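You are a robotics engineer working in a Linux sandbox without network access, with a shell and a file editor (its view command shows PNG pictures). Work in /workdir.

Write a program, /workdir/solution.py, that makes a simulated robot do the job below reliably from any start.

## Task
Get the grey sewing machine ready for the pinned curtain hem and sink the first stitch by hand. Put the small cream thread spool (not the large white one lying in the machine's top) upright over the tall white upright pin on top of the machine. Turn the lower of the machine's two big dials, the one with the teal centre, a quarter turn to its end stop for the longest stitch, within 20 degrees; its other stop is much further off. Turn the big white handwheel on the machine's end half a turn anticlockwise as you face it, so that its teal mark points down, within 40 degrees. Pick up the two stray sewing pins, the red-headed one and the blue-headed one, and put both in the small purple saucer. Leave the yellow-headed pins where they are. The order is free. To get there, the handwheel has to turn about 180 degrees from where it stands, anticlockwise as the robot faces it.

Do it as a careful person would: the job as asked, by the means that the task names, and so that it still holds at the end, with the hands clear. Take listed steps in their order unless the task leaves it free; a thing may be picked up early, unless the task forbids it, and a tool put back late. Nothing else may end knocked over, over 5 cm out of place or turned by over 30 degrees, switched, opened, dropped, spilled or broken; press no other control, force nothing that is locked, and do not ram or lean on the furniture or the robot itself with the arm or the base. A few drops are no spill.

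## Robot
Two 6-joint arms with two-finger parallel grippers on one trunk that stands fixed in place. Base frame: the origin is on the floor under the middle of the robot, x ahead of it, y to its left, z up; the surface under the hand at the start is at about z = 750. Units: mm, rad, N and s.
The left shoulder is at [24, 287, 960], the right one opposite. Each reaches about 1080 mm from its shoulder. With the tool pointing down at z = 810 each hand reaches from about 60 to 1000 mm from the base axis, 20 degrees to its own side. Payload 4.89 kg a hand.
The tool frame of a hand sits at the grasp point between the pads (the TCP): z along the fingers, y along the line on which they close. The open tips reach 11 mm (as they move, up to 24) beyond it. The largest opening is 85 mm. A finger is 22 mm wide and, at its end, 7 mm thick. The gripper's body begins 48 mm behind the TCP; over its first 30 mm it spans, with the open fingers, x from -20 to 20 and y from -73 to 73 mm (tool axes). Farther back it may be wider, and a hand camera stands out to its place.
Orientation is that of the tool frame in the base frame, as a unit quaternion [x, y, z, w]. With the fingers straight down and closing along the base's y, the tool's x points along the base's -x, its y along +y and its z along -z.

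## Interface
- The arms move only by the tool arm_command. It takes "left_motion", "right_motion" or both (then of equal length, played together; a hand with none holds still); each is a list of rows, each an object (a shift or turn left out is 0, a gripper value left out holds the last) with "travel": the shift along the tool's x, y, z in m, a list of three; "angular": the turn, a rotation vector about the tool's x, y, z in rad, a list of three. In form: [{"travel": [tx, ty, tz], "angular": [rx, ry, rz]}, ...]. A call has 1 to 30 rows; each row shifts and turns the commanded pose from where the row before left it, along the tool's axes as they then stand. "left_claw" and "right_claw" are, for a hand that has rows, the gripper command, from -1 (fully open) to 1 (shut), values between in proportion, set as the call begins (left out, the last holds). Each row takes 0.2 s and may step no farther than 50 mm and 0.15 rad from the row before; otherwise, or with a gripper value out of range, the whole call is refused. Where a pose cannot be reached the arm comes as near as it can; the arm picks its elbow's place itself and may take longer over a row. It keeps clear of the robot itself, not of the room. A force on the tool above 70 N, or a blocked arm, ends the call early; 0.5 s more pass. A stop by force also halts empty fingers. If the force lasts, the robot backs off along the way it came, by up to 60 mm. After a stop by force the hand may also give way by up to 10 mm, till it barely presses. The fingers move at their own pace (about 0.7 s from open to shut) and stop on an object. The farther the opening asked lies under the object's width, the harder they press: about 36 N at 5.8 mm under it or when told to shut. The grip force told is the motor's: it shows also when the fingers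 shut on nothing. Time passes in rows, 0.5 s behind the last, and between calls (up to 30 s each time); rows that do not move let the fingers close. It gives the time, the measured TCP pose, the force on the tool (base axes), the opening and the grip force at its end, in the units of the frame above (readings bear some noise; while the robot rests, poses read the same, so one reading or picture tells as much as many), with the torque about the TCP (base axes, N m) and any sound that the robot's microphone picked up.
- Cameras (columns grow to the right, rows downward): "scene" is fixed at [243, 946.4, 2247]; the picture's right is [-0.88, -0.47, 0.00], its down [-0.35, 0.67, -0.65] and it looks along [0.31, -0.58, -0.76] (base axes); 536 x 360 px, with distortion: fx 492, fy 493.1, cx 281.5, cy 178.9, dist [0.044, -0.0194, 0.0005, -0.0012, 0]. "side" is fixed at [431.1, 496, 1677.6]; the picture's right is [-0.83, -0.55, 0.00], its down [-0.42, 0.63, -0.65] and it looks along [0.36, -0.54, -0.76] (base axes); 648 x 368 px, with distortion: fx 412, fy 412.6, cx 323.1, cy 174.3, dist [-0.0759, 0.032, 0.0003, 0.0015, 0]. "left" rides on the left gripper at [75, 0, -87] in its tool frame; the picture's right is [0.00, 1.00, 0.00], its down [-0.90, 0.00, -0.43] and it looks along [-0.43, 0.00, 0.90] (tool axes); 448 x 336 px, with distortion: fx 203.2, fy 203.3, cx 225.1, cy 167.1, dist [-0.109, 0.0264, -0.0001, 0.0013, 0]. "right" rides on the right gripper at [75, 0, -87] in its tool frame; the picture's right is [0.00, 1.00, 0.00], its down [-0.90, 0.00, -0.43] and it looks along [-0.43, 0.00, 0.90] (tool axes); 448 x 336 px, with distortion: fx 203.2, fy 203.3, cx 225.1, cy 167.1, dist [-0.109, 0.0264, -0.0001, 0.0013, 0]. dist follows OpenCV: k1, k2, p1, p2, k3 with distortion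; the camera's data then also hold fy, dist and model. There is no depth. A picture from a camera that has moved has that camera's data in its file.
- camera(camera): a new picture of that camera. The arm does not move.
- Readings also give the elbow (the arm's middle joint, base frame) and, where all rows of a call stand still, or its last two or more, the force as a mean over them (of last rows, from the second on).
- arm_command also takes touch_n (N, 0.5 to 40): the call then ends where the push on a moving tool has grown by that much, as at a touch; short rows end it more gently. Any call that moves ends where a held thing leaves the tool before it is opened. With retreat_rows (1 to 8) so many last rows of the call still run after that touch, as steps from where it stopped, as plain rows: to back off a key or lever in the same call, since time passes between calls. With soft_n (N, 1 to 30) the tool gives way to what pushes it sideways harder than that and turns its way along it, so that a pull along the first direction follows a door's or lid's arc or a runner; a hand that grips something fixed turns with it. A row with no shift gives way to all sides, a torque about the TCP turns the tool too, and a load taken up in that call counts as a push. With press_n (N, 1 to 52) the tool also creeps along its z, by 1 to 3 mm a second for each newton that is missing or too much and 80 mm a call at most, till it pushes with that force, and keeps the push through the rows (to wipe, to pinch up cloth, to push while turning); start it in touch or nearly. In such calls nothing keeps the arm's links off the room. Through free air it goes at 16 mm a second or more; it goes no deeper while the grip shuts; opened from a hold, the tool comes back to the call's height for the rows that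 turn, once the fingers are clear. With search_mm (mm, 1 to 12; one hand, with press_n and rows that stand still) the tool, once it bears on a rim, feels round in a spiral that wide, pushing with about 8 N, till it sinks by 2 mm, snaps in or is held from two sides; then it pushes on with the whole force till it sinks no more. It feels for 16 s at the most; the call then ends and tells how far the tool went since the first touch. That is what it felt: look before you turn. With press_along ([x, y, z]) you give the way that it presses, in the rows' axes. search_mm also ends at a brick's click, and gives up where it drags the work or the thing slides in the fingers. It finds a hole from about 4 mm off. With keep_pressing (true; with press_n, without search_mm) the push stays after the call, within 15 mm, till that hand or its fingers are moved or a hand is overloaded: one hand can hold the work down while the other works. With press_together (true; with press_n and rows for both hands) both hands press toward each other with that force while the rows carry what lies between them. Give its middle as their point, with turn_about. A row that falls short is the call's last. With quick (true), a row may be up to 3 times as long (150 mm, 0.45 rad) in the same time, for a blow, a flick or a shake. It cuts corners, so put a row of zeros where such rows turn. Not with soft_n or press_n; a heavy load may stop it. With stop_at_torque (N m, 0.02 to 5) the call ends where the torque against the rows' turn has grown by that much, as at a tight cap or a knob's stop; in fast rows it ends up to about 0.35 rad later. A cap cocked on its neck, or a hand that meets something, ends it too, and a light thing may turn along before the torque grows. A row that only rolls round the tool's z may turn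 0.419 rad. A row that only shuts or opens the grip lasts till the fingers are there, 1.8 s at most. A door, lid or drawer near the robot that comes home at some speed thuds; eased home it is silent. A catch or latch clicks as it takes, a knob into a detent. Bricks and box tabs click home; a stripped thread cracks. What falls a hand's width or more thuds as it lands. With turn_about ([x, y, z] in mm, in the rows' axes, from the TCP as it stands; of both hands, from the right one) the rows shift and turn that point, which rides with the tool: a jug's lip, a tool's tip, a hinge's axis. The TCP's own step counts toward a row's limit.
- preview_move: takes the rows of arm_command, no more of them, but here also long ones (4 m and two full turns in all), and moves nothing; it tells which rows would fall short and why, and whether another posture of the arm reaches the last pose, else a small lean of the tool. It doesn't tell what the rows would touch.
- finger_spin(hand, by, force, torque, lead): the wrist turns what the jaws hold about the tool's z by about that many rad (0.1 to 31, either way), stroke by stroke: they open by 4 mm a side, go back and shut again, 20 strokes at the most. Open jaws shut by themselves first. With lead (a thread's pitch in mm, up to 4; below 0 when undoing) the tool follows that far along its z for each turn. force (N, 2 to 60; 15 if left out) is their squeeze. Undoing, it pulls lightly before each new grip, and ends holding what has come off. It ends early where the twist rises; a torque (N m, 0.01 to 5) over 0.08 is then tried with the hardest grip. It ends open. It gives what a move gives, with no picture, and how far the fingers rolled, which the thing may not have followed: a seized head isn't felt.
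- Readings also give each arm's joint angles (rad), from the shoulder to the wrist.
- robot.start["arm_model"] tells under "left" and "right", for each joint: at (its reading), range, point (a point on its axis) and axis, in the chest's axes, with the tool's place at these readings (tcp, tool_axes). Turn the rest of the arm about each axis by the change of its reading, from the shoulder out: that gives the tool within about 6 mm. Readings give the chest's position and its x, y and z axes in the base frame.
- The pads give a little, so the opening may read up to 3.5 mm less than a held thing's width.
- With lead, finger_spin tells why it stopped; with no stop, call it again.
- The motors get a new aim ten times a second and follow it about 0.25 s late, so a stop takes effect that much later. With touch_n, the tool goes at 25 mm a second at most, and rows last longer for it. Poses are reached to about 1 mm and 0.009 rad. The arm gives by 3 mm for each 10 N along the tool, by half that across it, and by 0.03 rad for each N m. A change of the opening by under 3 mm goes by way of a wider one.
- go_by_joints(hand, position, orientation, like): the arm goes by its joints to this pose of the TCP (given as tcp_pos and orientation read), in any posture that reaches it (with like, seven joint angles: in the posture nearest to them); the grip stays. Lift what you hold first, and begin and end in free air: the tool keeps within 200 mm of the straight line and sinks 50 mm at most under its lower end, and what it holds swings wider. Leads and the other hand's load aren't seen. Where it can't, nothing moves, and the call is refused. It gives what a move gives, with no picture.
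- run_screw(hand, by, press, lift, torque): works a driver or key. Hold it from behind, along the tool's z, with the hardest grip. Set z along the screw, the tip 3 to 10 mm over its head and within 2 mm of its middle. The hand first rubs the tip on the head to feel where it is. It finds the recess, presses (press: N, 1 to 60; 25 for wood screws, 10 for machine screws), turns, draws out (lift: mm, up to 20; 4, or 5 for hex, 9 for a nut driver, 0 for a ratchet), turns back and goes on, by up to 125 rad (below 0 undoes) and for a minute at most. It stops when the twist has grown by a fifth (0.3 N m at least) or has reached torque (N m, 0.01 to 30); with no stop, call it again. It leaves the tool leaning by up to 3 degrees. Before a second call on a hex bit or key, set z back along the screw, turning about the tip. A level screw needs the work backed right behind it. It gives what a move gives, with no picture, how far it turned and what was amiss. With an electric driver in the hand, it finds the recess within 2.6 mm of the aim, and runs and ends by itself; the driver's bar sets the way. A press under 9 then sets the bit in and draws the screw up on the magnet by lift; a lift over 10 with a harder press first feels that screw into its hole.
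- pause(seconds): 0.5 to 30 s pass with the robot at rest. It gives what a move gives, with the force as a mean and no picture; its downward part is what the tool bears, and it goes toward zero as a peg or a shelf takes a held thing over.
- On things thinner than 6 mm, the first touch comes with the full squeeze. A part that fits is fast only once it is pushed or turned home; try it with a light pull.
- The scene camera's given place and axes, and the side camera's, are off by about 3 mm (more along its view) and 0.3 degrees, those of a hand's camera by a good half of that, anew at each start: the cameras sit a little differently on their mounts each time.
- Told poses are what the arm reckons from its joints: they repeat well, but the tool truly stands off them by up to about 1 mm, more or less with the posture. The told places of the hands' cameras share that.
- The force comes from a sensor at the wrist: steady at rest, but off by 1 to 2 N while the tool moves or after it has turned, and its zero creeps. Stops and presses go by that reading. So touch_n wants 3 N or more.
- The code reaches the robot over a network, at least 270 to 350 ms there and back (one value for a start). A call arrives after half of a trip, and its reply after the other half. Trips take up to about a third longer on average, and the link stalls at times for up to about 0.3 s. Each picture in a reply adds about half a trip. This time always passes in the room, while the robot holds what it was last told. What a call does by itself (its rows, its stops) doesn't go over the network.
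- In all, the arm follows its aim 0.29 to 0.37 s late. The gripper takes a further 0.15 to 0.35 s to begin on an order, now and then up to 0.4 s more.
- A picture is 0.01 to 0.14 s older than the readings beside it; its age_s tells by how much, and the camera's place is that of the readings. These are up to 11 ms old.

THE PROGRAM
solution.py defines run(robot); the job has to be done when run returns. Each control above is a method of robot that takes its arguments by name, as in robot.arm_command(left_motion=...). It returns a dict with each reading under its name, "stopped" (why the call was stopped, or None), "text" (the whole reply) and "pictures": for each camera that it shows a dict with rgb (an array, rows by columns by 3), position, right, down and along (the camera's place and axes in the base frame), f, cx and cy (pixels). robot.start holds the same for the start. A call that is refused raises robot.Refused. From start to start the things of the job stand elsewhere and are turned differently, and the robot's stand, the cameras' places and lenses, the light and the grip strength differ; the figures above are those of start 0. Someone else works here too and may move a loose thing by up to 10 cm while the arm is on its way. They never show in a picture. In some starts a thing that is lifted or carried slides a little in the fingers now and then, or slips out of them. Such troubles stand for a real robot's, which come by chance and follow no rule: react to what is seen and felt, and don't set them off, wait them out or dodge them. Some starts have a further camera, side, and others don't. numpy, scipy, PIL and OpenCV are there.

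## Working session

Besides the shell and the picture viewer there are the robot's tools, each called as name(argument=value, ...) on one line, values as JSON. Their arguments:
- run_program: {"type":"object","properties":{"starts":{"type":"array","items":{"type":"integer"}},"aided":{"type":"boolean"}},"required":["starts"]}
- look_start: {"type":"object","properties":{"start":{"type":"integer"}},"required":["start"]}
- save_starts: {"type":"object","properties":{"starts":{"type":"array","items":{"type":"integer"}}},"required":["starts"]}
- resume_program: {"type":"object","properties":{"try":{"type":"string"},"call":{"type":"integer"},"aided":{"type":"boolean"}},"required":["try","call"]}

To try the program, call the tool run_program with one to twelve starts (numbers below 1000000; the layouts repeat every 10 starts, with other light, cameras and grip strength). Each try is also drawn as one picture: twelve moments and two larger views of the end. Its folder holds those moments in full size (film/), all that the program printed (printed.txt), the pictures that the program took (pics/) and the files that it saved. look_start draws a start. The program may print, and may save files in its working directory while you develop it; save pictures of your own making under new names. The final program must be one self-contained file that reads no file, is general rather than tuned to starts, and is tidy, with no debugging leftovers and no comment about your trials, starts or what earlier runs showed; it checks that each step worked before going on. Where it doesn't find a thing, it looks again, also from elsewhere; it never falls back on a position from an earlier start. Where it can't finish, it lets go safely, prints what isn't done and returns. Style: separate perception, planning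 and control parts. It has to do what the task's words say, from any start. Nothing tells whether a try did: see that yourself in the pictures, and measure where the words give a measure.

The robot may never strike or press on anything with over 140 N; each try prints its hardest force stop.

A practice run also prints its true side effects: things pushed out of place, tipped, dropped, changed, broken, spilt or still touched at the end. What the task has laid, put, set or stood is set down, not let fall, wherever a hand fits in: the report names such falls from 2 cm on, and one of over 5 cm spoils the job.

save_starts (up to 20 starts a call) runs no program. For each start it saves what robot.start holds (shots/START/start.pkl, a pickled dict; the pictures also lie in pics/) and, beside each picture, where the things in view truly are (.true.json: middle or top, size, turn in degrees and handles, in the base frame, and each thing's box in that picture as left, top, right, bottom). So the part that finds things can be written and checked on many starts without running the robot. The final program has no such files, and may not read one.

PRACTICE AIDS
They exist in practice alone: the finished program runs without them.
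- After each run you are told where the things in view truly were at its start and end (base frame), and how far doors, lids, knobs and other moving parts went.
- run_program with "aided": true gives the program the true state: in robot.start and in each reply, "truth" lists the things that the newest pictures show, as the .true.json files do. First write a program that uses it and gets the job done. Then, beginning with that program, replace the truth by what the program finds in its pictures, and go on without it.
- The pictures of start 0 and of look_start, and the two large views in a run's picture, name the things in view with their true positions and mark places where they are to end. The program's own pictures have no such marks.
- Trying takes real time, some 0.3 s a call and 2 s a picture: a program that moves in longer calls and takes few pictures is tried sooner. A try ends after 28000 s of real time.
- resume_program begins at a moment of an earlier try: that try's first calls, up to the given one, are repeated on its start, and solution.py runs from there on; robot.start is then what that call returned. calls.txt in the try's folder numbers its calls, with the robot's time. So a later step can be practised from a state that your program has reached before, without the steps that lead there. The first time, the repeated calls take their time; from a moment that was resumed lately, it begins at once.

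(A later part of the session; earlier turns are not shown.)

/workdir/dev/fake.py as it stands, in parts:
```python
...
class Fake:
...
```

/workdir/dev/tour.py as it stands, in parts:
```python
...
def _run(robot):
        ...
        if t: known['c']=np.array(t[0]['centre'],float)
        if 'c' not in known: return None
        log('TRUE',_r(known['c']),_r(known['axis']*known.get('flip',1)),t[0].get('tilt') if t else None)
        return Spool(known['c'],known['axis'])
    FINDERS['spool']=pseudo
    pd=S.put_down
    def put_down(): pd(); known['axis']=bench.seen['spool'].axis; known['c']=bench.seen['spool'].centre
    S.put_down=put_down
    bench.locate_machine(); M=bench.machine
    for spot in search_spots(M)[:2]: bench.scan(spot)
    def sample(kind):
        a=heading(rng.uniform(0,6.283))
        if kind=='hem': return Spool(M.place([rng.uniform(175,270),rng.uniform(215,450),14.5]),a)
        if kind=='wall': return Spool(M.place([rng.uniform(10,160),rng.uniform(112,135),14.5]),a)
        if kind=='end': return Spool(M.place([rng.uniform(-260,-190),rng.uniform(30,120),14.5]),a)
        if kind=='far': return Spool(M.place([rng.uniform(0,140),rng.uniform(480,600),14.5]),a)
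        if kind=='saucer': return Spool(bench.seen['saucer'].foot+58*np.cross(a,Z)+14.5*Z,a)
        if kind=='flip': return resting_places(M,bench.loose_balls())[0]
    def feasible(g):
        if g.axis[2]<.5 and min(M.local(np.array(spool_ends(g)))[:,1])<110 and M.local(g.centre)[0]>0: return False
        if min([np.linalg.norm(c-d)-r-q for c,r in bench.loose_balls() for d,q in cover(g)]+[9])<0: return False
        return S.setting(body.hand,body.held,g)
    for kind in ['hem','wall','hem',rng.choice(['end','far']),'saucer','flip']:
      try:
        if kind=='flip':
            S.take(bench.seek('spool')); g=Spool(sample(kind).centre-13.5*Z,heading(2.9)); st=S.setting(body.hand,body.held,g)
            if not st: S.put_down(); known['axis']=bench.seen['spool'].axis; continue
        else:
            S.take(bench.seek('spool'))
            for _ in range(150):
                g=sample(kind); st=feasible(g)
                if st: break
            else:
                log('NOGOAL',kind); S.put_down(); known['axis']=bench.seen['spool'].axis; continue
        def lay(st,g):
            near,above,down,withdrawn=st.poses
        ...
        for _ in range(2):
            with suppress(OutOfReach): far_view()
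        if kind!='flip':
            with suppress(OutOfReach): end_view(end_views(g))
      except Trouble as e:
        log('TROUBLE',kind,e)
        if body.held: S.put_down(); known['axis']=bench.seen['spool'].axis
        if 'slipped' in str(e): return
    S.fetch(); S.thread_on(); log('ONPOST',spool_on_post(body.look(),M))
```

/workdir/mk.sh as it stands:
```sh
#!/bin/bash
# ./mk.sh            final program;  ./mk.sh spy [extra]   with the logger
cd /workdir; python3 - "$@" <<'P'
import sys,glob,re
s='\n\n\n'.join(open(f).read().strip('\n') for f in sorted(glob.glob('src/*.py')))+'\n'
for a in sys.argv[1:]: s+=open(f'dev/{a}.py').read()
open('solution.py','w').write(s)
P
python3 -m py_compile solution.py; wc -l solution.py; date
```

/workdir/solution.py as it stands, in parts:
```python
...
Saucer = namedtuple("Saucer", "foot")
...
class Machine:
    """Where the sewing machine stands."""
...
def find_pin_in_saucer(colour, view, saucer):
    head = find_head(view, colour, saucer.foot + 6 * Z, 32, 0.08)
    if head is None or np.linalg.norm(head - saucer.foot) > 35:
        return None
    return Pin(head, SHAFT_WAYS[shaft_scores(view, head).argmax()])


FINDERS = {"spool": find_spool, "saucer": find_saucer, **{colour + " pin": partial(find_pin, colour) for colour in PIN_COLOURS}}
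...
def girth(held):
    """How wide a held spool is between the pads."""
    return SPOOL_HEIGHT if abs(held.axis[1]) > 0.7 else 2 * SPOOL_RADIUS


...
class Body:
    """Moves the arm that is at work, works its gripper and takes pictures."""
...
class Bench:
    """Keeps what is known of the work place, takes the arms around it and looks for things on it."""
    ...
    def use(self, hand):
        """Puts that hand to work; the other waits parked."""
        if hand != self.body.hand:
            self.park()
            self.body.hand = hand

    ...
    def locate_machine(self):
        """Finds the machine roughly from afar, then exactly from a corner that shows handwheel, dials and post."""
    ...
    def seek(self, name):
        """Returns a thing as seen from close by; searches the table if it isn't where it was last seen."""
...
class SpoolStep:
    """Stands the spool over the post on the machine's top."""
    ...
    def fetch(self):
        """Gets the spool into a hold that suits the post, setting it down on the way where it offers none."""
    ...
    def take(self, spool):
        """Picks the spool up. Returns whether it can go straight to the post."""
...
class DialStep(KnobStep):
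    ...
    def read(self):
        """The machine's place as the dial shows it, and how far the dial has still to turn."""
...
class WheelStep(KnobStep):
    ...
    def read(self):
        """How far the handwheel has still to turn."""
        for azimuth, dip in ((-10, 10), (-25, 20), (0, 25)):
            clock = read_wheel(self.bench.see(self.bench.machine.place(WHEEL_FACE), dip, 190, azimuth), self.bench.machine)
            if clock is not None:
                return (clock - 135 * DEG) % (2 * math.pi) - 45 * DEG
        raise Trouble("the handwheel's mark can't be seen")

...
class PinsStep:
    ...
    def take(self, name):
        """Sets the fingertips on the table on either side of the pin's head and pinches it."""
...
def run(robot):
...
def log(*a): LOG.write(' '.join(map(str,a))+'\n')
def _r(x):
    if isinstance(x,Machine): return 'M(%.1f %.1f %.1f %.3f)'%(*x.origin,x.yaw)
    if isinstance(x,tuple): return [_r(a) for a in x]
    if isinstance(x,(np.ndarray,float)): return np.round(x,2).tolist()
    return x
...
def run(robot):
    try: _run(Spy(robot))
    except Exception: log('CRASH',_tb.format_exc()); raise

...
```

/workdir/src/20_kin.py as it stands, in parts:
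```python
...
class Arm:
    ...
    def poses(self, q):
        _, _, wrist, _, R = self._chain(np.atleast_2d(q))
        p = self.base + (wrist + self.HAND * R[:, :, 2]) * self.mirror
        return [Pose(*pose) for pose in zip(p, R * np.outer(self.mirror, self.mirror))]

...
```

run_program(starts=[20,21,22,23,25,27,28,29,31,32], aided=true)

```text
start 20: the program ran to its end; ended at 192 s after 95 calls; force stops 0; side effects: none; picture: runs/011_start20/film.png
truly, at the start (base frame, mm): thread spool middle [826.0, 1.0, 778.0], turned 138.0 degrees; upright spool pin top [822.0, -282.0, 1038.0], turned 170.0 degrees; stitch length dial middle [873.0, -191.0, 883.0], turned to 150.0 degrees (shut 0.0, open 240.0); handwheel middle [778.0, -239.0, 976.0], turned to 0.0 degrees (shut 0.0, open 360.0); small saucer middle [727.0, 45.0, 757.0], turned 98.0 degrees
truly, at the end (base frame, mm): thread spool middle [822.0, -283.0, 1066.0], turned 47.0 degrees; upright spool pin top [822.0, -282.0, 1038.0], turned 170.0 degrees; stitch length dial middle [873.0, -191.0, 883.0], turned to 150.0 degrees (shut 0.0, open 240.0); handwheel middle [778.0, -239.0, 976.0], turned to -0.0 degrees (shut 0.0, open 360.0); loose pin middle [801.0, 224.0, 751.0], turned 138.0 degrees; small saucer middle [727.0, 45.0, 757.0], turned 98.0 degrees; loose pin middle [762.0, 178.0, 751.0], turned -51.0 degrees; winder spindle middle [828.0, -234.0, 1043.0], turned to 0.0 degrees (shut 0.0, open 360.0); bobbin winder middle [828.0, -234.0, 1034.0], slid to 0.0 (shut 0.0, open 7.0); stitch width wheel middle [871.0, -236.0, 1022.0], turned to 50.0 degrees (shut 0.0, open 100.0); large thread spool middle [912.0, -302.0, 1037.0], turned -100.0 degrees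; stitch dial middle [865.0, -190.0, 978.0], turned to 0.0 degrees (shut 0.0, open 180.0); needle position wheel middle [980.0, -256.0, 1022.0], turned to 50.0 degrees (shut 0.0, open 100.0); speed slider middle [992.0, -220.0, 962.0], slid to 22.0 (shut 0.0, open 44.0); thread tension wheel middle [1037.0, -266.0, 1022.0], turned to 50.0 degrees (shut 0.0, open 100.0); sewing machine middle [969.0, -259.0, 922.0], turned 170.0 degrees
truly, parts that move: stitch length dial turns from 0 (shut) to 240 (open) degrees: 150 at the start, 150 to 150 on the way, 150 at the end; handwheel turns from 0 (shut) to 360 (open) degrees: 0 at the start, 0 to 0 on the way, -0 at the end; monitor power button slides from 0 (shut) to 2 (open) mm: -0 at the start, -0 to -0 on the way, -0 at the end; winder spindle turns from 0 (shut) to 360 (open) degrees: -0 at the start, -0 to -0 on the way, 0 at the end; stitch dial turns from 0 (shut) to 180 (open) degrees: 0 at the start, 0 to 0 on the way, 0 at the end; stitch width wheel turns from 0 (shut) to 100 (open) degrees: 50 at the start, 50 to 50 on the way, 50 at the end; needle position wheel turns from 0 (shut) to 100 (open) degrees: 50 at the start, 50 to 50 on the way, 50 at the end; thread tension wheel turns from 0 (shut) to 100 (open) degrees: 50 at the start, 50 to 50 on the way, 50 at the end

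start 21: the program ran to its end; ended at 192 s after 95 calls; force stops 0; side effects: none; picture: runs/011_start21/film.png
truly, at the start (base frame, mm): thread spool middle [681.0, 14.0, 778.0], turned 91.0 degrees; upright spool pin top [722.0, -382.0, 1038.0], turned 170.0 degrees; stitch length dial middle [773.0, -291.0, 883.0], turned to 150.0 degrees (shut 0.0, open 240.0); handwheel middle [678.0, -339.0, 976.0], turned to 0.0 degrees (shut 0.0, open 360.0); small saucer middle [598.0, 104.0, 757.0], turned 163.0 degrees; monitor middle [485.0, -530.0, 962.0], turned 90.0 degrees; winder spindle middle [729.0, -333.0, 1043.0], turned to -0.0 degrees (shut 0.0, open 360.0)
truly, at the end (base frame, mm): thread spool middle [722.0, -382.0, 1066.0], turned -5.0 degrees; upright spool pin top [722.0, -382.0, 1038.0], turned 170.0 degrees; stitch length dial middle [773.0, -291.0, 883.0], turned to 150.0 degrees (shut 0.0, open 240.0); handwheel middle [678.0, -339.0, 976.0], turned to -0.0 degrees (shut 0.0, open 360.0); loose pin middle [804.0, 153.0, 751.0], turned -140.0 degrees; small saucer middle [598.0, 104.0, 757.0], turned 163.0 degrees; loose pin middle [705.0, 104.0, 751.0], turned 24.0 degrees; winder spindle middle [729.0, -333.0, 1043.0], turned to 0.0 degrees (shut 0.0, open 360.0); stitch width wheel middle [771.0, -336.0, 1022.0], turned to 50.0 degrees (shut 0.0, open 100.0); large thread spool middle [812.0, -401.0, 1037.0], turned -100.0 degrees; stitch dial middle [765.0, -289.0, 978.0], turned to 0.0 degrees (shut 0.0, open 180.0); needle position wheel middle [880.0, -356.0, 1022.0], turned to 50.0 degrees (shut 0.0, open 100.0); speed slider middle [892.0, -319.0, 962.0], slid to 22.0 (shut 0.0, open 44.0); thread tension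 wheel middle [937.0, -366.0, 1022.0], turned to 50.0 degrees (shut 0.0, open 100.0); sewing machine middle [869.0, -358.0, 922.0], turned 170.0 degrees; reverse lever middle [966.0, -327.0, 982.0], slid to -0.0 (shut 0.0, open 13.0)
truly, parts that move: stitch length dial turns from 0 (shut) to 240 (open) degrees: 150 at the start, 150 to 150 on the way, 150 at the end; handwheel turns from 0 (shut) to 360 (open) degrees: 0 at the start, 0 to 0 on the way, -0 at the end; winder spindle turns from 0 (shut) to 360 (open) degrees: -0 at the start, -0 to -0 on the way, 0 at the end; stitch dial turns from 0 (shut) to 180 (open) degrees: 0 at the start, 0 to 0 on the way, 0 at the end; stitch width wheel turns from 0 (shut) to 100 (open) degrees: 50 at the start, 50 to 50 on the way, 50 at the end; power switch turns from -14 (shut) to 14 (open) degrees: 14 at the start, 14 to 14 on the way, 14 at the end; needle position wheel turns from 0 (shut) to 100 (open) degrees: 50 at the start, 50 to 50 on the way, 50 at the end; thread tension wheel turns from 0 (shut) to 100 (open) degrees: 50 at the start, 50 to 50 on the way, 50 at the end

start 22: the program ran to its end; ended at 187 s after 95 calls; force stops 0; side effects: none; picture: runs/011_start22/film.png
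truly, at the start (base frame, mm): thread spool middle [851.0, 134.0, 778.0], turned -130.0 degrees; upright spool pin top [772.0, -332.0, 1038.0], turned 170.0 degrees; stitch length dial middle [823.0, -241.0, 883.0], turned to 150.0 degrees (shut 0.0, open 240.0); handwheel middle [728.0, -289.0, 976.0], turned to 0.0 degrees (shut 0.0, open 360.0); small saucer middle [942.0, 225.0, 757.0], turned 69.0 degrees; monitor middle [535.0, -480.0, 962.0], turned 90.0 degrees; winder spindle middle [778.0, -284.0, 1043.0], turned to -0.0 degrees (shut 0.0, open 360.0); monitor power button middle [365.0, -445.0, 888.0], slid to -0.0 (shut 0.0, open 2.0); stitch width wheel middle [821.0, -286.0, 1022.0], turned to 50.0 degrees (shut 0.0, open 100.0); stitch dial middle [815.0, -240.0, 978.0], turned to 0.0 degrees (shut 0.0, open 180.0); large thread spool middle [862.0, -352.0, 1037.0], turned -100.0 degrees
truly, at the end (base frame, mm): thread spool middle [772.0, -332.0, 1066.0], turned 137.0 degrees; upright spool pin top [772.0, -332.0, 1038.0], turned 170.0 degrees; stitch length dial middle [823.0, -241.0, 883.0], turned to 150.0 degrees (shut 0.0, open 240.0); handwheel middle [728.0, -289.0, 976.0], turned to -0.0 degrees (shut 0.0, open 360.0); loose pin middle [832.0, 225.0, 751.0], turned 148.0 degrees; small saucer middle [942.0, 225.0, 757.0], turned 69.0 degrees; loose pin middle [714.0, 146.0, 751.0], turned -177.0 degrees; winder spindle middle [778.0, -284.0, 1043.0], turned to 0.0 degrees (shut 0.0, open 360.0); bobbin winder middle [778.0, -284.0, 1034.0], slid to 0.0 (shut 0.0, open 7.0); stitch width wheel middle [821.0, -286.0, 1022.0], turned to 50.0 degrees (shut 0.0, open 100.0); large thread spool middle [862.0, -352.0, 1037.0], turned -100.0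 degrees; stitch dial middle [815.0, -240.0, 978.0], turned to 0.0 degrees (shut 0.0, open 180.0); needle position wheel middle [930.0, -306.0, 1022.0], turned to 50.0 degrees (shut 0.0, open 100.0); speed slider middle [942.0, -270.0, 962.0], slid to 22.0 (shut 0.0, open 44.0); thread tension wheel middle [987.0, -316.0, 1022.0], turned to 50.0 degrees (shut 0.0, open 100.0); sewing machine middle [919.0, -309.0, 922.0], turned 170.0 degrees
truly, parts that move: stitch length dial turns from 0 (shut) to 240 (open) degrees: 150 at the start, 150 to 150 on the way, 150 at the end; handwheel turns from 0 (shut) to 360 (open) degrees: 0 at the start, 0 to 0 on the way, -0 at the end; winder spindle turns from 0 (shut) to 360 (open) degrees: -0 at the start, -0 to -0 on the way, 0 at the end; monitor power button slides from 0 (shut) to 2 (open) mm: -0 at the start, -0 to -0 on the way, -0 at the end; stitch width wheel turns from 0 (shut) to 100 (open) degrees: 50 at the start, 50 to 50 on the way, 50 at the end; stitch dial turns from 0 (shut) to 180 (open) degrees: 0 at the start, 0 to 0 on the way, 0 at the end; needle position wheel turns from 0 (shut) to 100 (open) degrees: 50 at the start, 50 to 50 on the way, 50 at the end; thread tension wheel turns from 0 (shut) to 100 (open) degrees: 50 at the start, 50 to 50 on the way, 50 at the end

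start 23: the program ran to its end; ended at 201 s after 100 calls; force stops 0; side effects: none; picture: runs/011_start23/film.png
truly, at the start (base frame, mm): thread spool middle [850.0, -10.0, 778.0], turned -89.0 degrees; upright spool pin top [822.0, -282.0, 1038.0], turned 170.0 degrees; stitch length dial middle [873.0, -191.0, 883.0], turned to 150.0 degrees (shut 0.0, open 240.0); handwheel middle [778.0, -239.0, 976.0], turned to 0.0 degrees (shut 0.0, open 360.0); small saucer middle [771.0, 67.0, 757.0], turned -150.0 degrees; monitor middle [585.0, -430.0, 962.0], turned 90.0 degrees; monitor power button middle [415.0, -395.0, 888.0], slid to -0.0 (shut 0.0, open 2.0)
truly, at the end (base frame, mm): thread spool middle [822.0, -282.0, 1066.0], turned 143.0 degrees; upright spool pin top [822.0, -282.0, 1038.0], turned 170.0 degrees; stitch length dial middle [873.0, -191.0, 883.0], turned to 150.0 degrees (shut 0.0, open 240.0); handwheel middle [778.0, -239.0, 976.0], turned to -0.0 degrees (shut 0.0, open 360.0); small saucer middle [771.0, 67.0, 757.0], turned -150.0 degrees; loose pin middle [772.0, 225.0, 751.0], turned 136.0 degrees; winder spindle middle [828.0, -234.0, 1043.0], turned to 0.0 degrees (shut 0.0, open 360.0); stitch width wheel middle [871.0, -236.0, 1022.0], turned to 50.0 degrees (shut 0.0, open 100.0); large thread spool middle [912.0, -302.0, 1037.0], turned -100.0 degrees; stitch dial middle [865.0, -190.0, 978.0], turned to 0.0 degrees (shut 0.0, open 180.0); needle position wheel middle [980.0, -256.0, 1022.0], turned to 50.0 degrees (shut 0.0, open 100.0); speed slider middle [992.0, -220.0, 962.0], slid to 22.0 (shut 0.0, open 44.0); thread tension wheel middle [1037.0, -266.0, 1022.0], turned to 50.0 degrees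 (shut 0.0, open 100.0); sewing machine middle [969.0, -259.0, 922.0], turned 170.0 degrees; reverse lever middle [1066.0, -227.0, 982.0], slid to -0.0 (shut 0.0, open 13.0); monitor middle [585.0, -430.0, 962.0], turned 90.0 degrees
truly, parts that move: stitch length dial turns from 0 (shut) to 240 (open) degrees: 150 at the start, 150 to 150 on the way, 150 at the end; handwheel turns from 0 (shut) to 360 (open) degrees: 0 at the start, 0 to 0 on the way, -0 at the end; monitor power button slides from 0 (shut) to 2 (open) mm: -0 at the start, -0 to -0 on the way, -0 at the end; stitch dial turns from 0 (shut) to 180 (open) degrees: 0 at the start, 0 to 0 on the way, 0 at the end; stitch width wheel turns from 0 (shut) to 100 (open) degrees: 50 at the start, 50 to 50 on the way, 50 at the end; needle position wheel turns from 0 (shut) to 100 (open) degrees: 50 at the start, 50 to 50 on the way, 50 at the end; thread tension wheel turns from 0 (shut) to 100 (open) degrees: 50 at the start, 50 to 50 on the way, 50 at the end; reverse lever slides from 0 (shut) to 13 (open) mm: -0 at the start, -0 to -0 on the way, -0 at the end

start 25: the program ran to its end; ended at 191 s after 95 calls; force stops 0; side effects: none; picture: runs/011_start25/film.png
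truly, at the start (base frame, mm): thread spool middle [876.0, 120.0, 778.0], turned 111.0 degrees; upright spool pin top [822.0, -282.0, 1038.0], turned 170.0 degrees; stitch length dial middle [873.0, -191.0, 883.0], turned to 150.0 degrees (shut 0.0, open 240.0); handwheel middle [778.0, -239.0, 976.0], turned to 0.0 degrees (shut 0.0, open 360.0); small saucer middle [704.0, -24.0, 757.0], turned 172.0 degrees
truly, at the end (base frame, mm): thread spool middle [822.0, -283.0, 1066.0], turned 16.0 degrees; upright spool pin top [822.0, -282.0, 1038.0], turned 170.0 degrees; stitch length dial middle [873.0, -191.0, 883.0], turned to 150.0 degrees (shut 0.0, open 240.0); handwheel middle [778.0, -239.0, 976.0], turned to -0.0 degrees (shut 0.0, open 360.0); loose pin middle [805.0, 264.0, 751.0], turned -9.0 degrees; small saucer middle [704.0, -24.0, 757.0], turned 172.0 degrees; loose pin middle [764.0, 180.0, 751.0], turned -37.0 degrees; winder spindle middle [828.0, -234.0, 1043.0], turned to 0.0 degrees (shut 0.0, open 360.0); stitch width wheel middle [871.0, -236.0, 1022.0], turned to 50.0 degrees (shut 0.0, open 100.0); large thread spool middle [912.0, -302.0, 1037.0], turned -100.0 degrees; stitch dial middle [865.0, -190.0, 978.0], turned to 0.0 degrees (shut 0.0, open 180.0); needle position wheel middle [980.0, -256.0, 1022.0], turned to 50.0 degrees (shut 0.0, open 100.0); speed slider middle [992.0, -220.0, 962.0], slid to 22.0 (shut 0.0, open 44.0); thread tension wheel middle [1037.0, -266.0, 1022.0], turned to 50.0 degrees (shut 0.0, open 100.0); sewing machine middle [969.0, -259.0, 922.0], turned 170.0 degrees; reverse lever middle [1066.0, -227.0, 982.0], slid to -0.0 (shut 0.0, open 13.0)
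truly, parts that move: stitch length dial turns from 0 (shut) to 240 (open) degrees: 150 at the start, 150 to 150 on the way, 150 at the end; handwheel turns from 0 (shut) to 360 (open) degrees: 0 at the start, 0 to 0 on the way, -0 at the end; monitor power button slides from 0 (shut) to 2 (open) mm: -0 at the start, -0 to -0 on the way, -0 at the end; stitch dial turns from 0 (shut) to 180 (open) degrees: 0 at the start, 0 to 0 on the way, 0 at the end; stitch width wheel turns from 0 (shut) to 100 (open) degrees: 50 at the start, 50 to 50 on the way, 50 at the end; needle position wheel turns from 0 (shut) to 100 (open) degrees: 50 at the start, 50 to 50 on the way, 50 at the end; thread tension wheel turns from 0 (shut) to 100 (open) degrees: 50 at the start, 50 to 50 on the way, 50 at the end; reverse lever slides from 0 (shut) to 13 (open) mm: -0 at the start, -0 to -0 on the way, -0 at the end

start 27: the program ran to its end; ended at 206 s after 103 calls; force stops 0; side effects: none; picture: runs/011_start27/film.png
truly, at the start (base frame, mm): thread spool middle [859.0, 66.0, 778.0], turned -145.0 degrees; upright spool pin top [872.0, -282.0, 1038.0], turned 170.0 degrees; stitch length dial middle [923.0, -191.0, 883.0], turned to 150.0 degrees (shut 0.0, open 240.0); handwheel middle [828.0, -239.0, 976.0], turned to 0.0 degrees (shut 0.0, open 360.0); small saucer middle [948.0, 118.0, 757.0], turned 62.0 degrees
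truly, at the end (base frame, mm): thread spool middle [872.0, -283.0, 1066.0], turned 126.0 degrees; upright spool pin top [872.0, -282.0, 1038.0], turned 170.0 degrees; stitch length dial middle [923.0, -191.0, 883.0], turned to 150.0 degrees (shut 0.0, open 240.0); handwheel middle [828.0, -239.0, 976.0], turned to -0.0 degrees (shut 0.0, open 360.0); loose pin middle [906.0, 282.0, 751.0], turned -66.0 degrees; small saucer middle [948.0, 118.0, 757.0], turned 62.0 degrees; loose pin middle [841.0, 182.0, 751.0], turned -98.0 degrees; winder spindle middle [878.0, -234.0, 1043.0], turned to -0.0 degrees (shut 0.0, open 360.0); stitch width wheel middle [921.0, -236.0, 1022.0], turned to 50.0 degrees (shut 0.0, open 100.0); large thread spool middle [962.0, -302.0, 1037.0], turned -100.0 degrees; stitch dial middle [915.0, -190.0, 978.0], turned to 0.0 degrees (shut 0.0, open 180.0); needle position wheel middle [1030.0, -256.0, 1022.0], turned to 50.0 degrees (shut 0.0, open 100.0); speed slider middle [1042.0, -220.0, 962.0], slid to 22.0 (shut 0.0, open 44.0); thread tension wheel middle [1087.0, -266.0, 1022.0], turned to 50.0 degrees (shut 0.0, open 100.0); sewing machine middle [1019.0, -259.0, 922.0], turned 170.0 degrees; reverse lever middle [1116.0, -227.0, 982.0], slid to -0.0 (shut 0.0, open 13.0)
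truly, parts that move: stitch length dial turns from 0 (shut) to 240 (open) degrees: 150 at the start, 150 to 150 on the way, 150 at the end; handwheel turns from 0 (shut) to 360 (open) degrees: 0 at the start, 0 to 0 on the way, -0 at the end; winder spindle turns from 0 (shut) to 360 (open) degrees: -0 at the start, -0 to -0 on the way, -0 at the end; stitch dial turns from 0 (shut) to 180 (open) degrees: 0 at the start, 0 to 0 on the way, 0 at the end; stitch width wheel turns from 0 (shut) to 100 (open) degrees: 50 at the start, 50 to 50 on the way, 50 at the end; power switch turns from -14 (shut) to 14 (open) degrees: 14 at the start, 14 to 14 on the way, 14 at the end; needle position wheel turns from 0 (shut) to 100 (open) degrees: 50 at the start, 50 to 50 on the way, 50 at the end; speed slider slides from 0 (shut) to 44 (open) mm: 22 at the start, 22 to 22 on the way, 22 at the end

start 28: the program ran to its end; ended at 196 s after 95 calls; force stops 0; side effects: none; picture: runs/011_start28/film.png
truly, at the start (base frame, mm): thread spool middle [831.0, -44.0, 778.0], turned -77.0 degrees; upright spool pin top [772.0, -332.0, 1038.0], turned 170.0 degrees; stitch length dial middle [823.0, -241.0, 883.0], turned to 150.0 degrees (shut 0.0, open 240.0); handwheel middle [728.0, -289.0, 976.0], turned to 0.0 degrees (shut 0.0, open 360.0); small saucer middle [745.0, 46.0, 757.0], turned -84.0 degrees; monitor middle [535.0, -480.0, 962.0], turned 90.0 degrees; winder spindle middle [778.0, -284.0, 1043.0], turned to -0.0 degrees (shut 0.0, open 360.0); monitor power button middle [365.0, -445.0, 888.0], slid to -0.0 (shut 0.0, open 2.0)
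truly, at the end (base frame, mm): thread spool middle [772.0, -333.0, 1066.0], turned -122.0 degrees; upright spool pin top [772.0, -332.0, 1038.0], turned 170.0 degrees; stitch length dial middle [823.0, -241.0, 883.0], turned to 150.0 degrees (shut 0.0, open 240.0); handwheel middle [728.0, -289.0, 976.0], turned to -0.0 degrees (shut 0.0, open 360.0); loose pin middle [805.0, 194.0, 751.0], turned 73.0 degrees; small saucer middle [745.0, 46.0, 757.0], turned -84.0 degrees; winder spindle middle [778.0, -284.0, 1043.0], turned to 0.0 degrees (shut 0.0, open 360.0); bobbin winder middle [778.0, -284.0, 1034.0], slid to 0.0 (shut 0.0, open 7.0); stitch width wheel middle [821.0, -286.0, 1022.0], turned to 50.0 degrees (shut 0.0, open 100.0); large thread spool middle [862.0, -352.0, 1037.0], turned -100.0 degrees; stitch dial middle [815.0, -240.0, 978.0], turned to 0.0 degrees (shut 0.0, open 180.0); needle position wheel middle [930.0, -306.0, 1022.0], turned to 50.0 degrees (shut 0.0, open 100.0); speed slider middle [942.0, -270.0, 962.0], slid to 22.0 (shut 0.0, open 44.0); thread tension wheel middle [987.0, -316.0, 1022.0], turned to 50.0 degrees (shut 0.0, open 100.0); sewing machine middle [919.0, -309.0, 922.0], turned 170.0 degrees; reverse lever middle [1016.0, -277.0, 982.0], slid to -0.0 (shut 0.0, open 13.0)
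truly, parts that move: stitch length dial turns from 0 (shut) to 240 (open) degrees: 150 at the start, 150 to 150 on the way, 150 at the end; handwheel turns from 0 (shut) to 360 (open) degrees: 0 at the start, 0 to 0 on the way, -0 at the end; winder spindle turns from 0 (shut) to 360 (open) degrees: -0 at the start, -0 to -0 on the way, 0 at the end; monitor power button slides from 0 (shut) to 2 (open) mm: -0 at the start, -0 to -0 on the way, -0 at the end; stitch dial turns from 0 (shut) to 180 (open) degrees: 0 at the start, 0 to 0 on the way, 0 at the end; stitch width wheel turns from 0 (shut) to 100 (open) degrees: 50 at the start, 50 to 50 on the way, 50 at the end; needle position wheel turns from 0 (shut) to 100 (open) degrees: 50 at the start, 50 to 50 on the way, 50 at the end; thread tension wheel turns from 0 (shut) to 100 (open) degrees: 50 at the start, 50 to 50 on the way, 50 at the end

start 29: the program ran to its end; ended at 192 s after 95 calls; force stops 0; side effects: none; picture: runs/011_start29/film.png
truly, at the start (base frame, mm): thread spool middle [716.0, 179.0, 778.0], turned 138.0 degrees; upright spool pin top [822.0, -332.0, 1038.0], turned 170.0 degrees; stitch length dial middle [873.0, -241.0, 883.0], turned to 150.0 degrees (shut 0.0, open 240.0); handwheel middle [778.0, -289.0, 976.0], turned to 0.0 degrees (shut 0.0, open 360.0); small saucer middle [921.0, 132.0, 757.0], turned -158.0 degrees
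truly, at the end (base frame, mm): thread spool middle [822.0, -333.0, 1066.0], turned 33.0 degrees; upright spool pin top [822.0, -332.0, 1038.0], turned 170.0 degrees; stitch length dial middle [873.0, -241.0, 883.0], turned to 150.0 degrees (shut 0.0, open 240.0); handwheel middle [778.0, -289.0, 976.0], turned to 0.0 degrees (shut 0.0, open 360.0); small saucer middle [921.0, 132.0, 757.0], turned -158.0 degrees; winder spindle middle [828.0, -284.0, 1043.0], turned to -0.0 degrees (shut 0.0, open 360.0); stitch width wheel middle [871.0, -286.0, 1022.0], turned to 50.0 degrees (shut 0.0, open 100.0); large thread spool middle [912.0, -352.0, 1037.0], turned -100.0 degrees; stitch dial middle [865.0, -240.0, 978.0], turned to 0.0 degrees (shut 0.0, open 180.0); needle position wheel middle [980.0, -306.0, 1022.0], turned to 50.0 degrees (shut 0.0, open 100.0); speed slider middle [992.0, -270.0, 962.0], slid to 22.0 (shut 0.0, open 44.0); thread tension wheel middle [1037.0, -316.0, 1022.0], turned to 50.0 degrees (shut 0.0, open 100.0); sewing machine middle [969.0, -309.0, 922.0], turned 170.0 degrees; reverse lever middle [1066.0, -277.0, 982.0], slid to -0.0 (shut 0.0, open 13.0); monitor middle [585.0, -480.0, 962.0], turned 90.0 degrees; start stop button middle [1123.0, -296.0, 1001.0], slid to -0.0 (shut 0.0, open 3.0)
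truly, parts that move: stitch length dial turns from 0 (shut) to 240 (open) degrees: 150 at the start, 150 to 150 on the way, 150 at the end; handwheel turns from 0 (shut) to 360 (open) degrees: 0 at the start, 0 to 0 on the way, 0 at the end; stitch dial turns from 0 (shut) to 180 (open) degrees: 0 at the start, 0 to 0 on the way, 0 at the end; stitch width wheel turns from 0 (shut) to 100 (open) degrees: 50 at the start, 50 to 50 on the way, 50 at the end; power switch turns from -14 (shut) to 14 (open) degrees: 14 at the start, 14 to 14 on the way, 14 at the end; needle position wheel turns from 0 (shut) to 100 (open) degrees: 50 at the start, 50 to 50 on the way, 50 at the end; thread tension wheel turns from 0 (shut) to 100 (open) degrees: 50 at the start, 50 to 50 on the way, 50 at the end; winder spindle turns from 0 (shut) to 360 (open) degrees: -0 at the start, -0 to -0 on the way, -0 at the end

start 31: the program ran to its end; ended at 206 s after 103 calls; force stops 0; side effects: none; picture: runs/011_start31/film.png
truly, at the start (base frame, mm): thread spool middle [681.0, 14.0, 778.0], turned 91.0 degrees; upright spool pin top [722.0, -382.0, 1038.0], turned 170.0 degrees; stitch length dial middle [773.0, -291.0, 883.0], turned to 150.0 degrees (shut 0.0, open 240.0); handwheel middle [678.0, -339.0, 976.0], turned to 0.0 degrees (shut 0.0, open 360.0); small saucer middle [598.0, 104.0, 757.0], turned 163.0 degrees; winder spindle middle [728.0, -334.0, 1043.0], turned to -0.0 degrees (shut 0.0, open 360.0); monitor middle [485.0, -530.0, 962.0], turned 90.0 degrees
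truly, at the end (base frame, mm): thread spool middle [722.0, -383.0, 1066.0], turned -4.0 degrees; upright spool pin top [722.0, -382.0, 1038.0], turned 170.0 degrees; stitch length dial middle [773.0, -291.0, 883.0], turned to 150.0 degrees (shut 0.0, open 240.0); handwheel middle [678.0, -339.0, 976.0], turned to -0.0 degrees (shut 0.0, open 360.0); loose pin middle [804.0, 153.0, 751.0], turned -140.0 degrees; small saucer middle [598.0, 104.0, 757.0], turned 163.0 degrees; loose pin middle [705.0, 103.0, 751.0], turned 24.0 degrees; winder spindle middle [728.0, -334.0, 1043.0], turned to 0.0 degrees (shut 0.0, open 360.0); bobbin winder middle [728.0, -334.0, 1034.0], slid to 0.0 (shut 0.0, open 7.0); stitch width wheel middle [771.0, -336.0, 1022.0], turned to 50.0 degrees (shut 0.0, open 100.0); large thread spool middle [812.0, -402.0, 1037.0], turned -100.0 degrees; stitch dial middle [765.0, -290.0, 978.0], turned to 0.0 degrees (shut 0.0, open 180.0); needle position wheel middle [880.0, -356.0, 1022.0], turned to 50.0 degrees (shut 0.0, open 100.0); speed slider middle [892.0, -320.0, 962.0], slid to 22.0 (shut 0.0, open 44.0); thread tension wheel middle [937.0, -366.0, 1022.0], turned to 50.0 degrees (shut 0.0, open 100.0); sewing machine middle [869.0, -359.0, 922.0], turned 170.0 degrees
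truly, parts that move: stitch length dial turns from 0 (shut) to 240 (open) degrees: 150 at the start, 150 to 150 on the way, 150 at the end; handwheel turns from 0 (shut) to 360 (open) degrees: 0 at the start, 0 to 0 on the way, -0 at the end; winder spindle turns from 0 (shut) to 360 (open) degrees: -0 at the start, -0 to -0 on the way, 0 at the end; stitch dial turns from 0 (shut) to 180 (open) degrees: 0 at the start, 0 to 0 on the way, 0 at the end; stitch width wheel turns from 0 (shut) to 100 (open) degrees: 50 at the start, 50 to 50 on the way, 50 at the end; needle position wheel turns from 0 (shut) to 100 (open) degrees: 50 at the start, 50 to 50 on the way, 50 at the end; speed slider slides from 0 (shut) to 44 (open) mm: 22 at the start, 22 to 22 on the way, 22 at the end; thread tension wheel turns from 0 (shut) to 100 (open) degrees: 50 at the start, 50 to 50 on the way, 50 at the end

start 32: the program crashed; ended at 135 s after 63 calls; force stops 0; side effects: spool cream is still touched; picture: runs/011_start32/film.png
truly, at the start (base frame, mm): thread spool middle [851.0, 134.0, 778.0], turned -130.0 degrees; upright spool pin top [772.0, -332.0, 1038.0], turned 170.0 degrees; stitch length dial middle [823.0, -241.0, 883.0], turned to 150.0 degrees (shut 0.0, open 240.0); handwheel middle [728.0, -289.0, 976.0], turned to 0.0 degrees (shut 0.0, open 360.0); small saucer middle [942.0, 225.0, 757.0], turned 69.0 degrees
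truly, at the end (base frame, mm): thread spool middle [652.0, -7.0, 824.0], turned -130.0 degrees; upright spool pin top [772.0, -332.0, 1038.0], turned 170.0 degrees; stitch length dial middle [823.0, -241.0, 883.0], turned to 150.0 degrees (shut 0.0, open 240.0); handwheel middle [728.0, -289.0, 976.0], turned to 0.0 degrees (shut 0.0, open 360.0); loose pin middle [832.0, 225.0, 751.0], turned 148.0 degrees; small saucer middle [942.0, 225.0, 757.0], turned 69.0 degrees; loose pin middle [714.0, 146.0, 751.0], turned -177.0 degrees; remote control middle [625.0, -240.0, 759.0], turned -142.0 degrees; pin dish middle [645.0, 265.0, 759.0], turned 90.0 degrees; red clip jaw middle [748.0, 278.0, 759.0], turned to -0.0 degrees (shut 0.0, open 32.0); sewing clip middle [748.0, 278.0, 754.0], turned 125.0 degrees; stitch dial middle [815.0, -240.0, 978.0], turned to 0.0 degrees (shut 0.0, open 180.0); sewing machine plug middle [711.0, -319.0, 790.0], turned -100.0 degrees; felt snippet middle [699.0, -351.0, 751.0], its own corners [[720.0, -364.0, 751.0], [687.0, -332.0, 751.0], [678.0, -339.0, 751.0], [712.0, -371.0, 751.0]], 100% lying open; empty bobbin middle [685.0, 340.0, 756.0], turned 90.0 degrees; green clip jaw middle [795.0, 315.0, 759.0], turned to -0.0 degrees (shut 0.0, open 32.0)
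truly, parts that move: stitch length dial turns from 0 (shut) to 240 (open) degrees: 150 at the start, 150 to 150 on the way, 150 at the end; handwheel turns from 0 (shut) to 360 (open) degrees: 0 at the start, 0 to 0 on the way, 0 at the end; winder spindle turns from 0 (shut) to 360 (open) degrees: -0 at the start, -0 to -0 on the way, -0 at the end; stitch dial turns from 0 (shut) to 180 (open) degrees: 0 at the start, 0 to 0 on the way, 0 at the end; stitch width wheel turns from 0 (shut) to 100 (open) degrees: 50 at the start, 50 to 50 on the way, 50 at the end; power switch turns from -14 (shut) to 14 (open) degrees: 14 at the start, 14 to 14 on the way, 14 at the end; needle position wheel turns from 0 (shut) to 100 (open) degrees: 50 at the start, 50 to 50 on the way, 50 at the end; speed slider slides from 0 (shut) to 44 (open) mm: 22 at the start, 22 to 22 on the way, 22 at the end
Traceback (most recent call last):
  File "solution.py", line 1488, in run
    try: _run(Spy(robot))
         ~~~~^^^^^^^^^^^^
  File "solution.py", line 1527, in _run
    g=sample(kind); st=feasible(g)
  File "solution.py", line 1513, in sample
    if kind=='saucer': return Spool(bench.seen['saucer'].foot+58*np.cross(a,Z)+14.5*Z,a)
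                                    ~~~~~~~~~~^^^^^^^^^^
KeyError: 'saucer'
```

```bash
cd /workdir; grep -hE "NOGOAL|LAID|TROUBLE" runs/011_*/log.txt | cut -c1-20 | sort | uniq -c; grep -E "saucer  " runs/011_start32/log.txt | head; python3 - <<'E'
s=open('/workdir/dev/tour.py').read()
s=s.replace("    bench.locate_machine(); M","""    global spool_holds
    holds=spool_holds
    spool_holds=lambda s: holds(s)[7:8]+holds(s)[6:] if abs(s.axis[2])>.7 else sorted(holds(s),key=lambda h,e=rng.uniform()<.35: e and girth(h[0])<40)
    global suits_post
    suits=suits_post; suits_post=lambda h:False
    bench.locate_machine(); M""")
s=s.replace("    S.fetch(); S.thread","    spool_holds=holds; suits_post=(suits if rng.uniform()<.5 else lambda h: suits(h) and h.axis[2]>-.75)\n    S.fetch(); S.thread")
s=s.replace("bench.seen['saucer'].foot","saucer.foot").replace("    def sample","    saucer=bench.seek('saucer')\n    def sample")
s=s.replace("""        else:
            S.take(bench.seek('spool'))
""","""        else:
            rp=globals()['resting_places']; globals()['resting_places']=lambda *a: rp(*a)[3:]
            try: S.take(bench.seek('spool'))
            finally: globals()['resting_places']=rp
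""")
open('/workdir/dev/tour.py','w').write(s)
E
./mk.sh spy tour; cat > tmp/f1.py <<'E'
import sys,os,importlib.util; sys.path.insert(0,'/workdir/dev')
os.makedirs('/workdir/tmp/fk',exist_ok=True); os.chdir('/workdir/tmp/fk')
sp=importlib.util.spec_from_file_location('m','/workdir/solution.py'); m=importlib.util.module_from_spec(sp); sp.loader.exec_module(m)
from fake import *
n=int(sys.argv[1]); F=Fake(m,n,[]); F.r['stopped']=None
M=m.Machine(792,-241,-.18)
m.Bench.locate_machine=lambda s:(setattr(s,'machine',M),s.use('left'))
m.find_mount=lambda *a:None; m.refit_machine=lambda v,e,M:M; m.find_held_spool=lambda *a:None
for k in m.FINDERS: m.FINDERS[k]=lambda *a:None
m.FINDERS['saucer']=lambda *a:m.Saucer(np.array([727,45,750.]))
cam=F.camera; cnt=[0]
def camera(camera):
    r=cam(camera); cnt[0]+=1
    if cnt[0]>2: r['truth']=[]
    return r
F.camera=camera
pg=m.SpoolStep.plan_grip; G=[29]
def plan(s,sp): r=pg(s,sp); G[0]=m.girth(r[0]); m.log('GRIP',s.body.hand,m._r(r[0]),r[2]); return r
m.SpoolStep.plan_grip=plan
gr=m.Body.grip; m.Body.grip=lambda s,w:gr(s,w or G[0])
m.run(F)
E
python3 tmp/f1.py 0; grep -E "NOGOAL|LAID|TROUBLE|GRIP|ONPOST" tmp/fk/log.txt
```

```text
      3 NOGOAL end
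      7 NOGOAL far
     20 NOGOAL hem
      9 NOGOAL saucer
     10 NOGOAL wall
     saucer  None
     saucer  None
1561 solution.py
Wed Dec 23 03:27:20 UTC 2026
GRIP right [[2.5, 0.0, 11.5], [-0.71, 0.0, -0.71]] False
NOGOAL hem
GRIP right [[2.5, -0.0, 11.5], [-0.71, 0.0, -0.71]] False
LAID wall [[851.41, -115.61, 764.5], [-0.62, 0.79, -0.0]]
GRIP left [[0.84, 0.0, 16.31], [0.94, 0.0, -0.34]] False
NOGOAL hem
GRIP right [[0.45, 0.0, 14.17], [-0.0, -1.0, 0.0]] False
LAID far [[888.56, 248.87, 764.5], [-0.74, 0.67, -0.0]]
GRIP left [[0.02, -0.0, 14.21], [-1.0, 0.0, 0.09]] False
LAID saucer [[689.88, 89.57, 764.5], [-0.77, -0.64, -0.0]]
GRIP left [[0.02, -0.0, 14.21], [-1.0, 0.0, 0.09]] False
LAID flip [[694.57, 173.13, 764.5], [-0.97, 0.24, -0.0]]
GRIP left [[2.2, 0.0, 17.14], [0.82, -0.0, -0.57]] False
GRIP left [[2.5, -0.0, 11.5], [0.71, 0.0, 0.71]] False
GRIP right [[-3.31, 0.0, 16.58], [-0.62, 0.0, -0.79]] True
ONPOST False
```

```bash
cd /workdir; python3 - <<'E'
s=open('/workdir/dev/tour.py').read()
s=s.replace("holds(s)[7:8]+holds(s)[6:]","holds(s)[:5:-1]")
s=s.replace("    global suits_post\n","    global suits_post\n    globals()['reversed']=lambda x:x\n")
s=s.replace("    spool_holds=holds;","    del globals()['reversed']; spool_holds=holds;")
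s=s.replace("e and girth(h[0])<40)","(e and girth(h[0])<40,known.get('kind')=='hem' and h[1][0].poses[0].R[2,2]<-.85))")
s=s.replace("['hem','wall','hem',rng.choice(['end','far']),'saucer','flip']:\n","['wall','hem',rng.choice(['end','far']),'hem','saucer','hem','flip']:\n      known['kind']=kind\n")
open('/workdir/dev/tour.py','w').write(s)
E
./mk.sh spy tour; python3 tmp/f1.py 0; grep -E "NOGOAL|LAID|TROUBLE|GRIP|ONPOST" tmp/fk/log.txt
```

```text
1563 solution.py
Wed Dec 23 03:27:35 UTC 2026
GRIP left [[2.5, 0.0, 11.5], [-0.71, 0.0, -0.71]] False
LAID wall [[826.86, -117.73, 764.5], [-0.67, 0.74, -0.0]]
GRIP left [[2.2, -0.0, 17.14], [0.82, -0.0, -0.57]] False
LAID hem [[1044.98, 37.69, 764.5], [-0.69, 0.73, -0.0]]
GRIP left [[-3.31, 0.0, 16.58], [-0.62, 0.0, -0.79]] False
LAID far [[945.61, 281.02, 764.5], [-0.38, 0.93, -0.0]]
GRIP left [[2.2, -0.0, 17.14], [0.82, -0.0, -0.57]] False
LAID hem [[1053.67, 166.73, 764.5], [-0.9, 0.43, -0.0]]
GRIP left [[2.2, 0.0, 17.14], [0.82, -0.0, -0.57]] False
LAID saucer [[685.21, 85.22, 764.5], [-0.69, -0.72, -0.0]]
GRIP left [[2.2, -0.0, 17.14], [0.82, 0.0, -0.57]] False
LAID hem [[1055.9, 78.0, 764.5], [-0.88, 0.47, -0.0]]
GRIP left [[2.2, -0.0, 17.14], [0.82, -0.0, -0.57]] False
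LAID flip [[694.57, 173.13, 764.5], [-0.97, 0.24, -0.0]]
GRIP left [[2.2, 0.0, 17.14], [0.82, -0.0, -0.57]] False
GRIP left [[2.5, -0.0, 11.5], [0.71, 0.0, 0.71]] False
GRIP right [[-3.31, 0.0, 16.58], [-0.62, 0.0, -0.79]] True
ONPOST False
```

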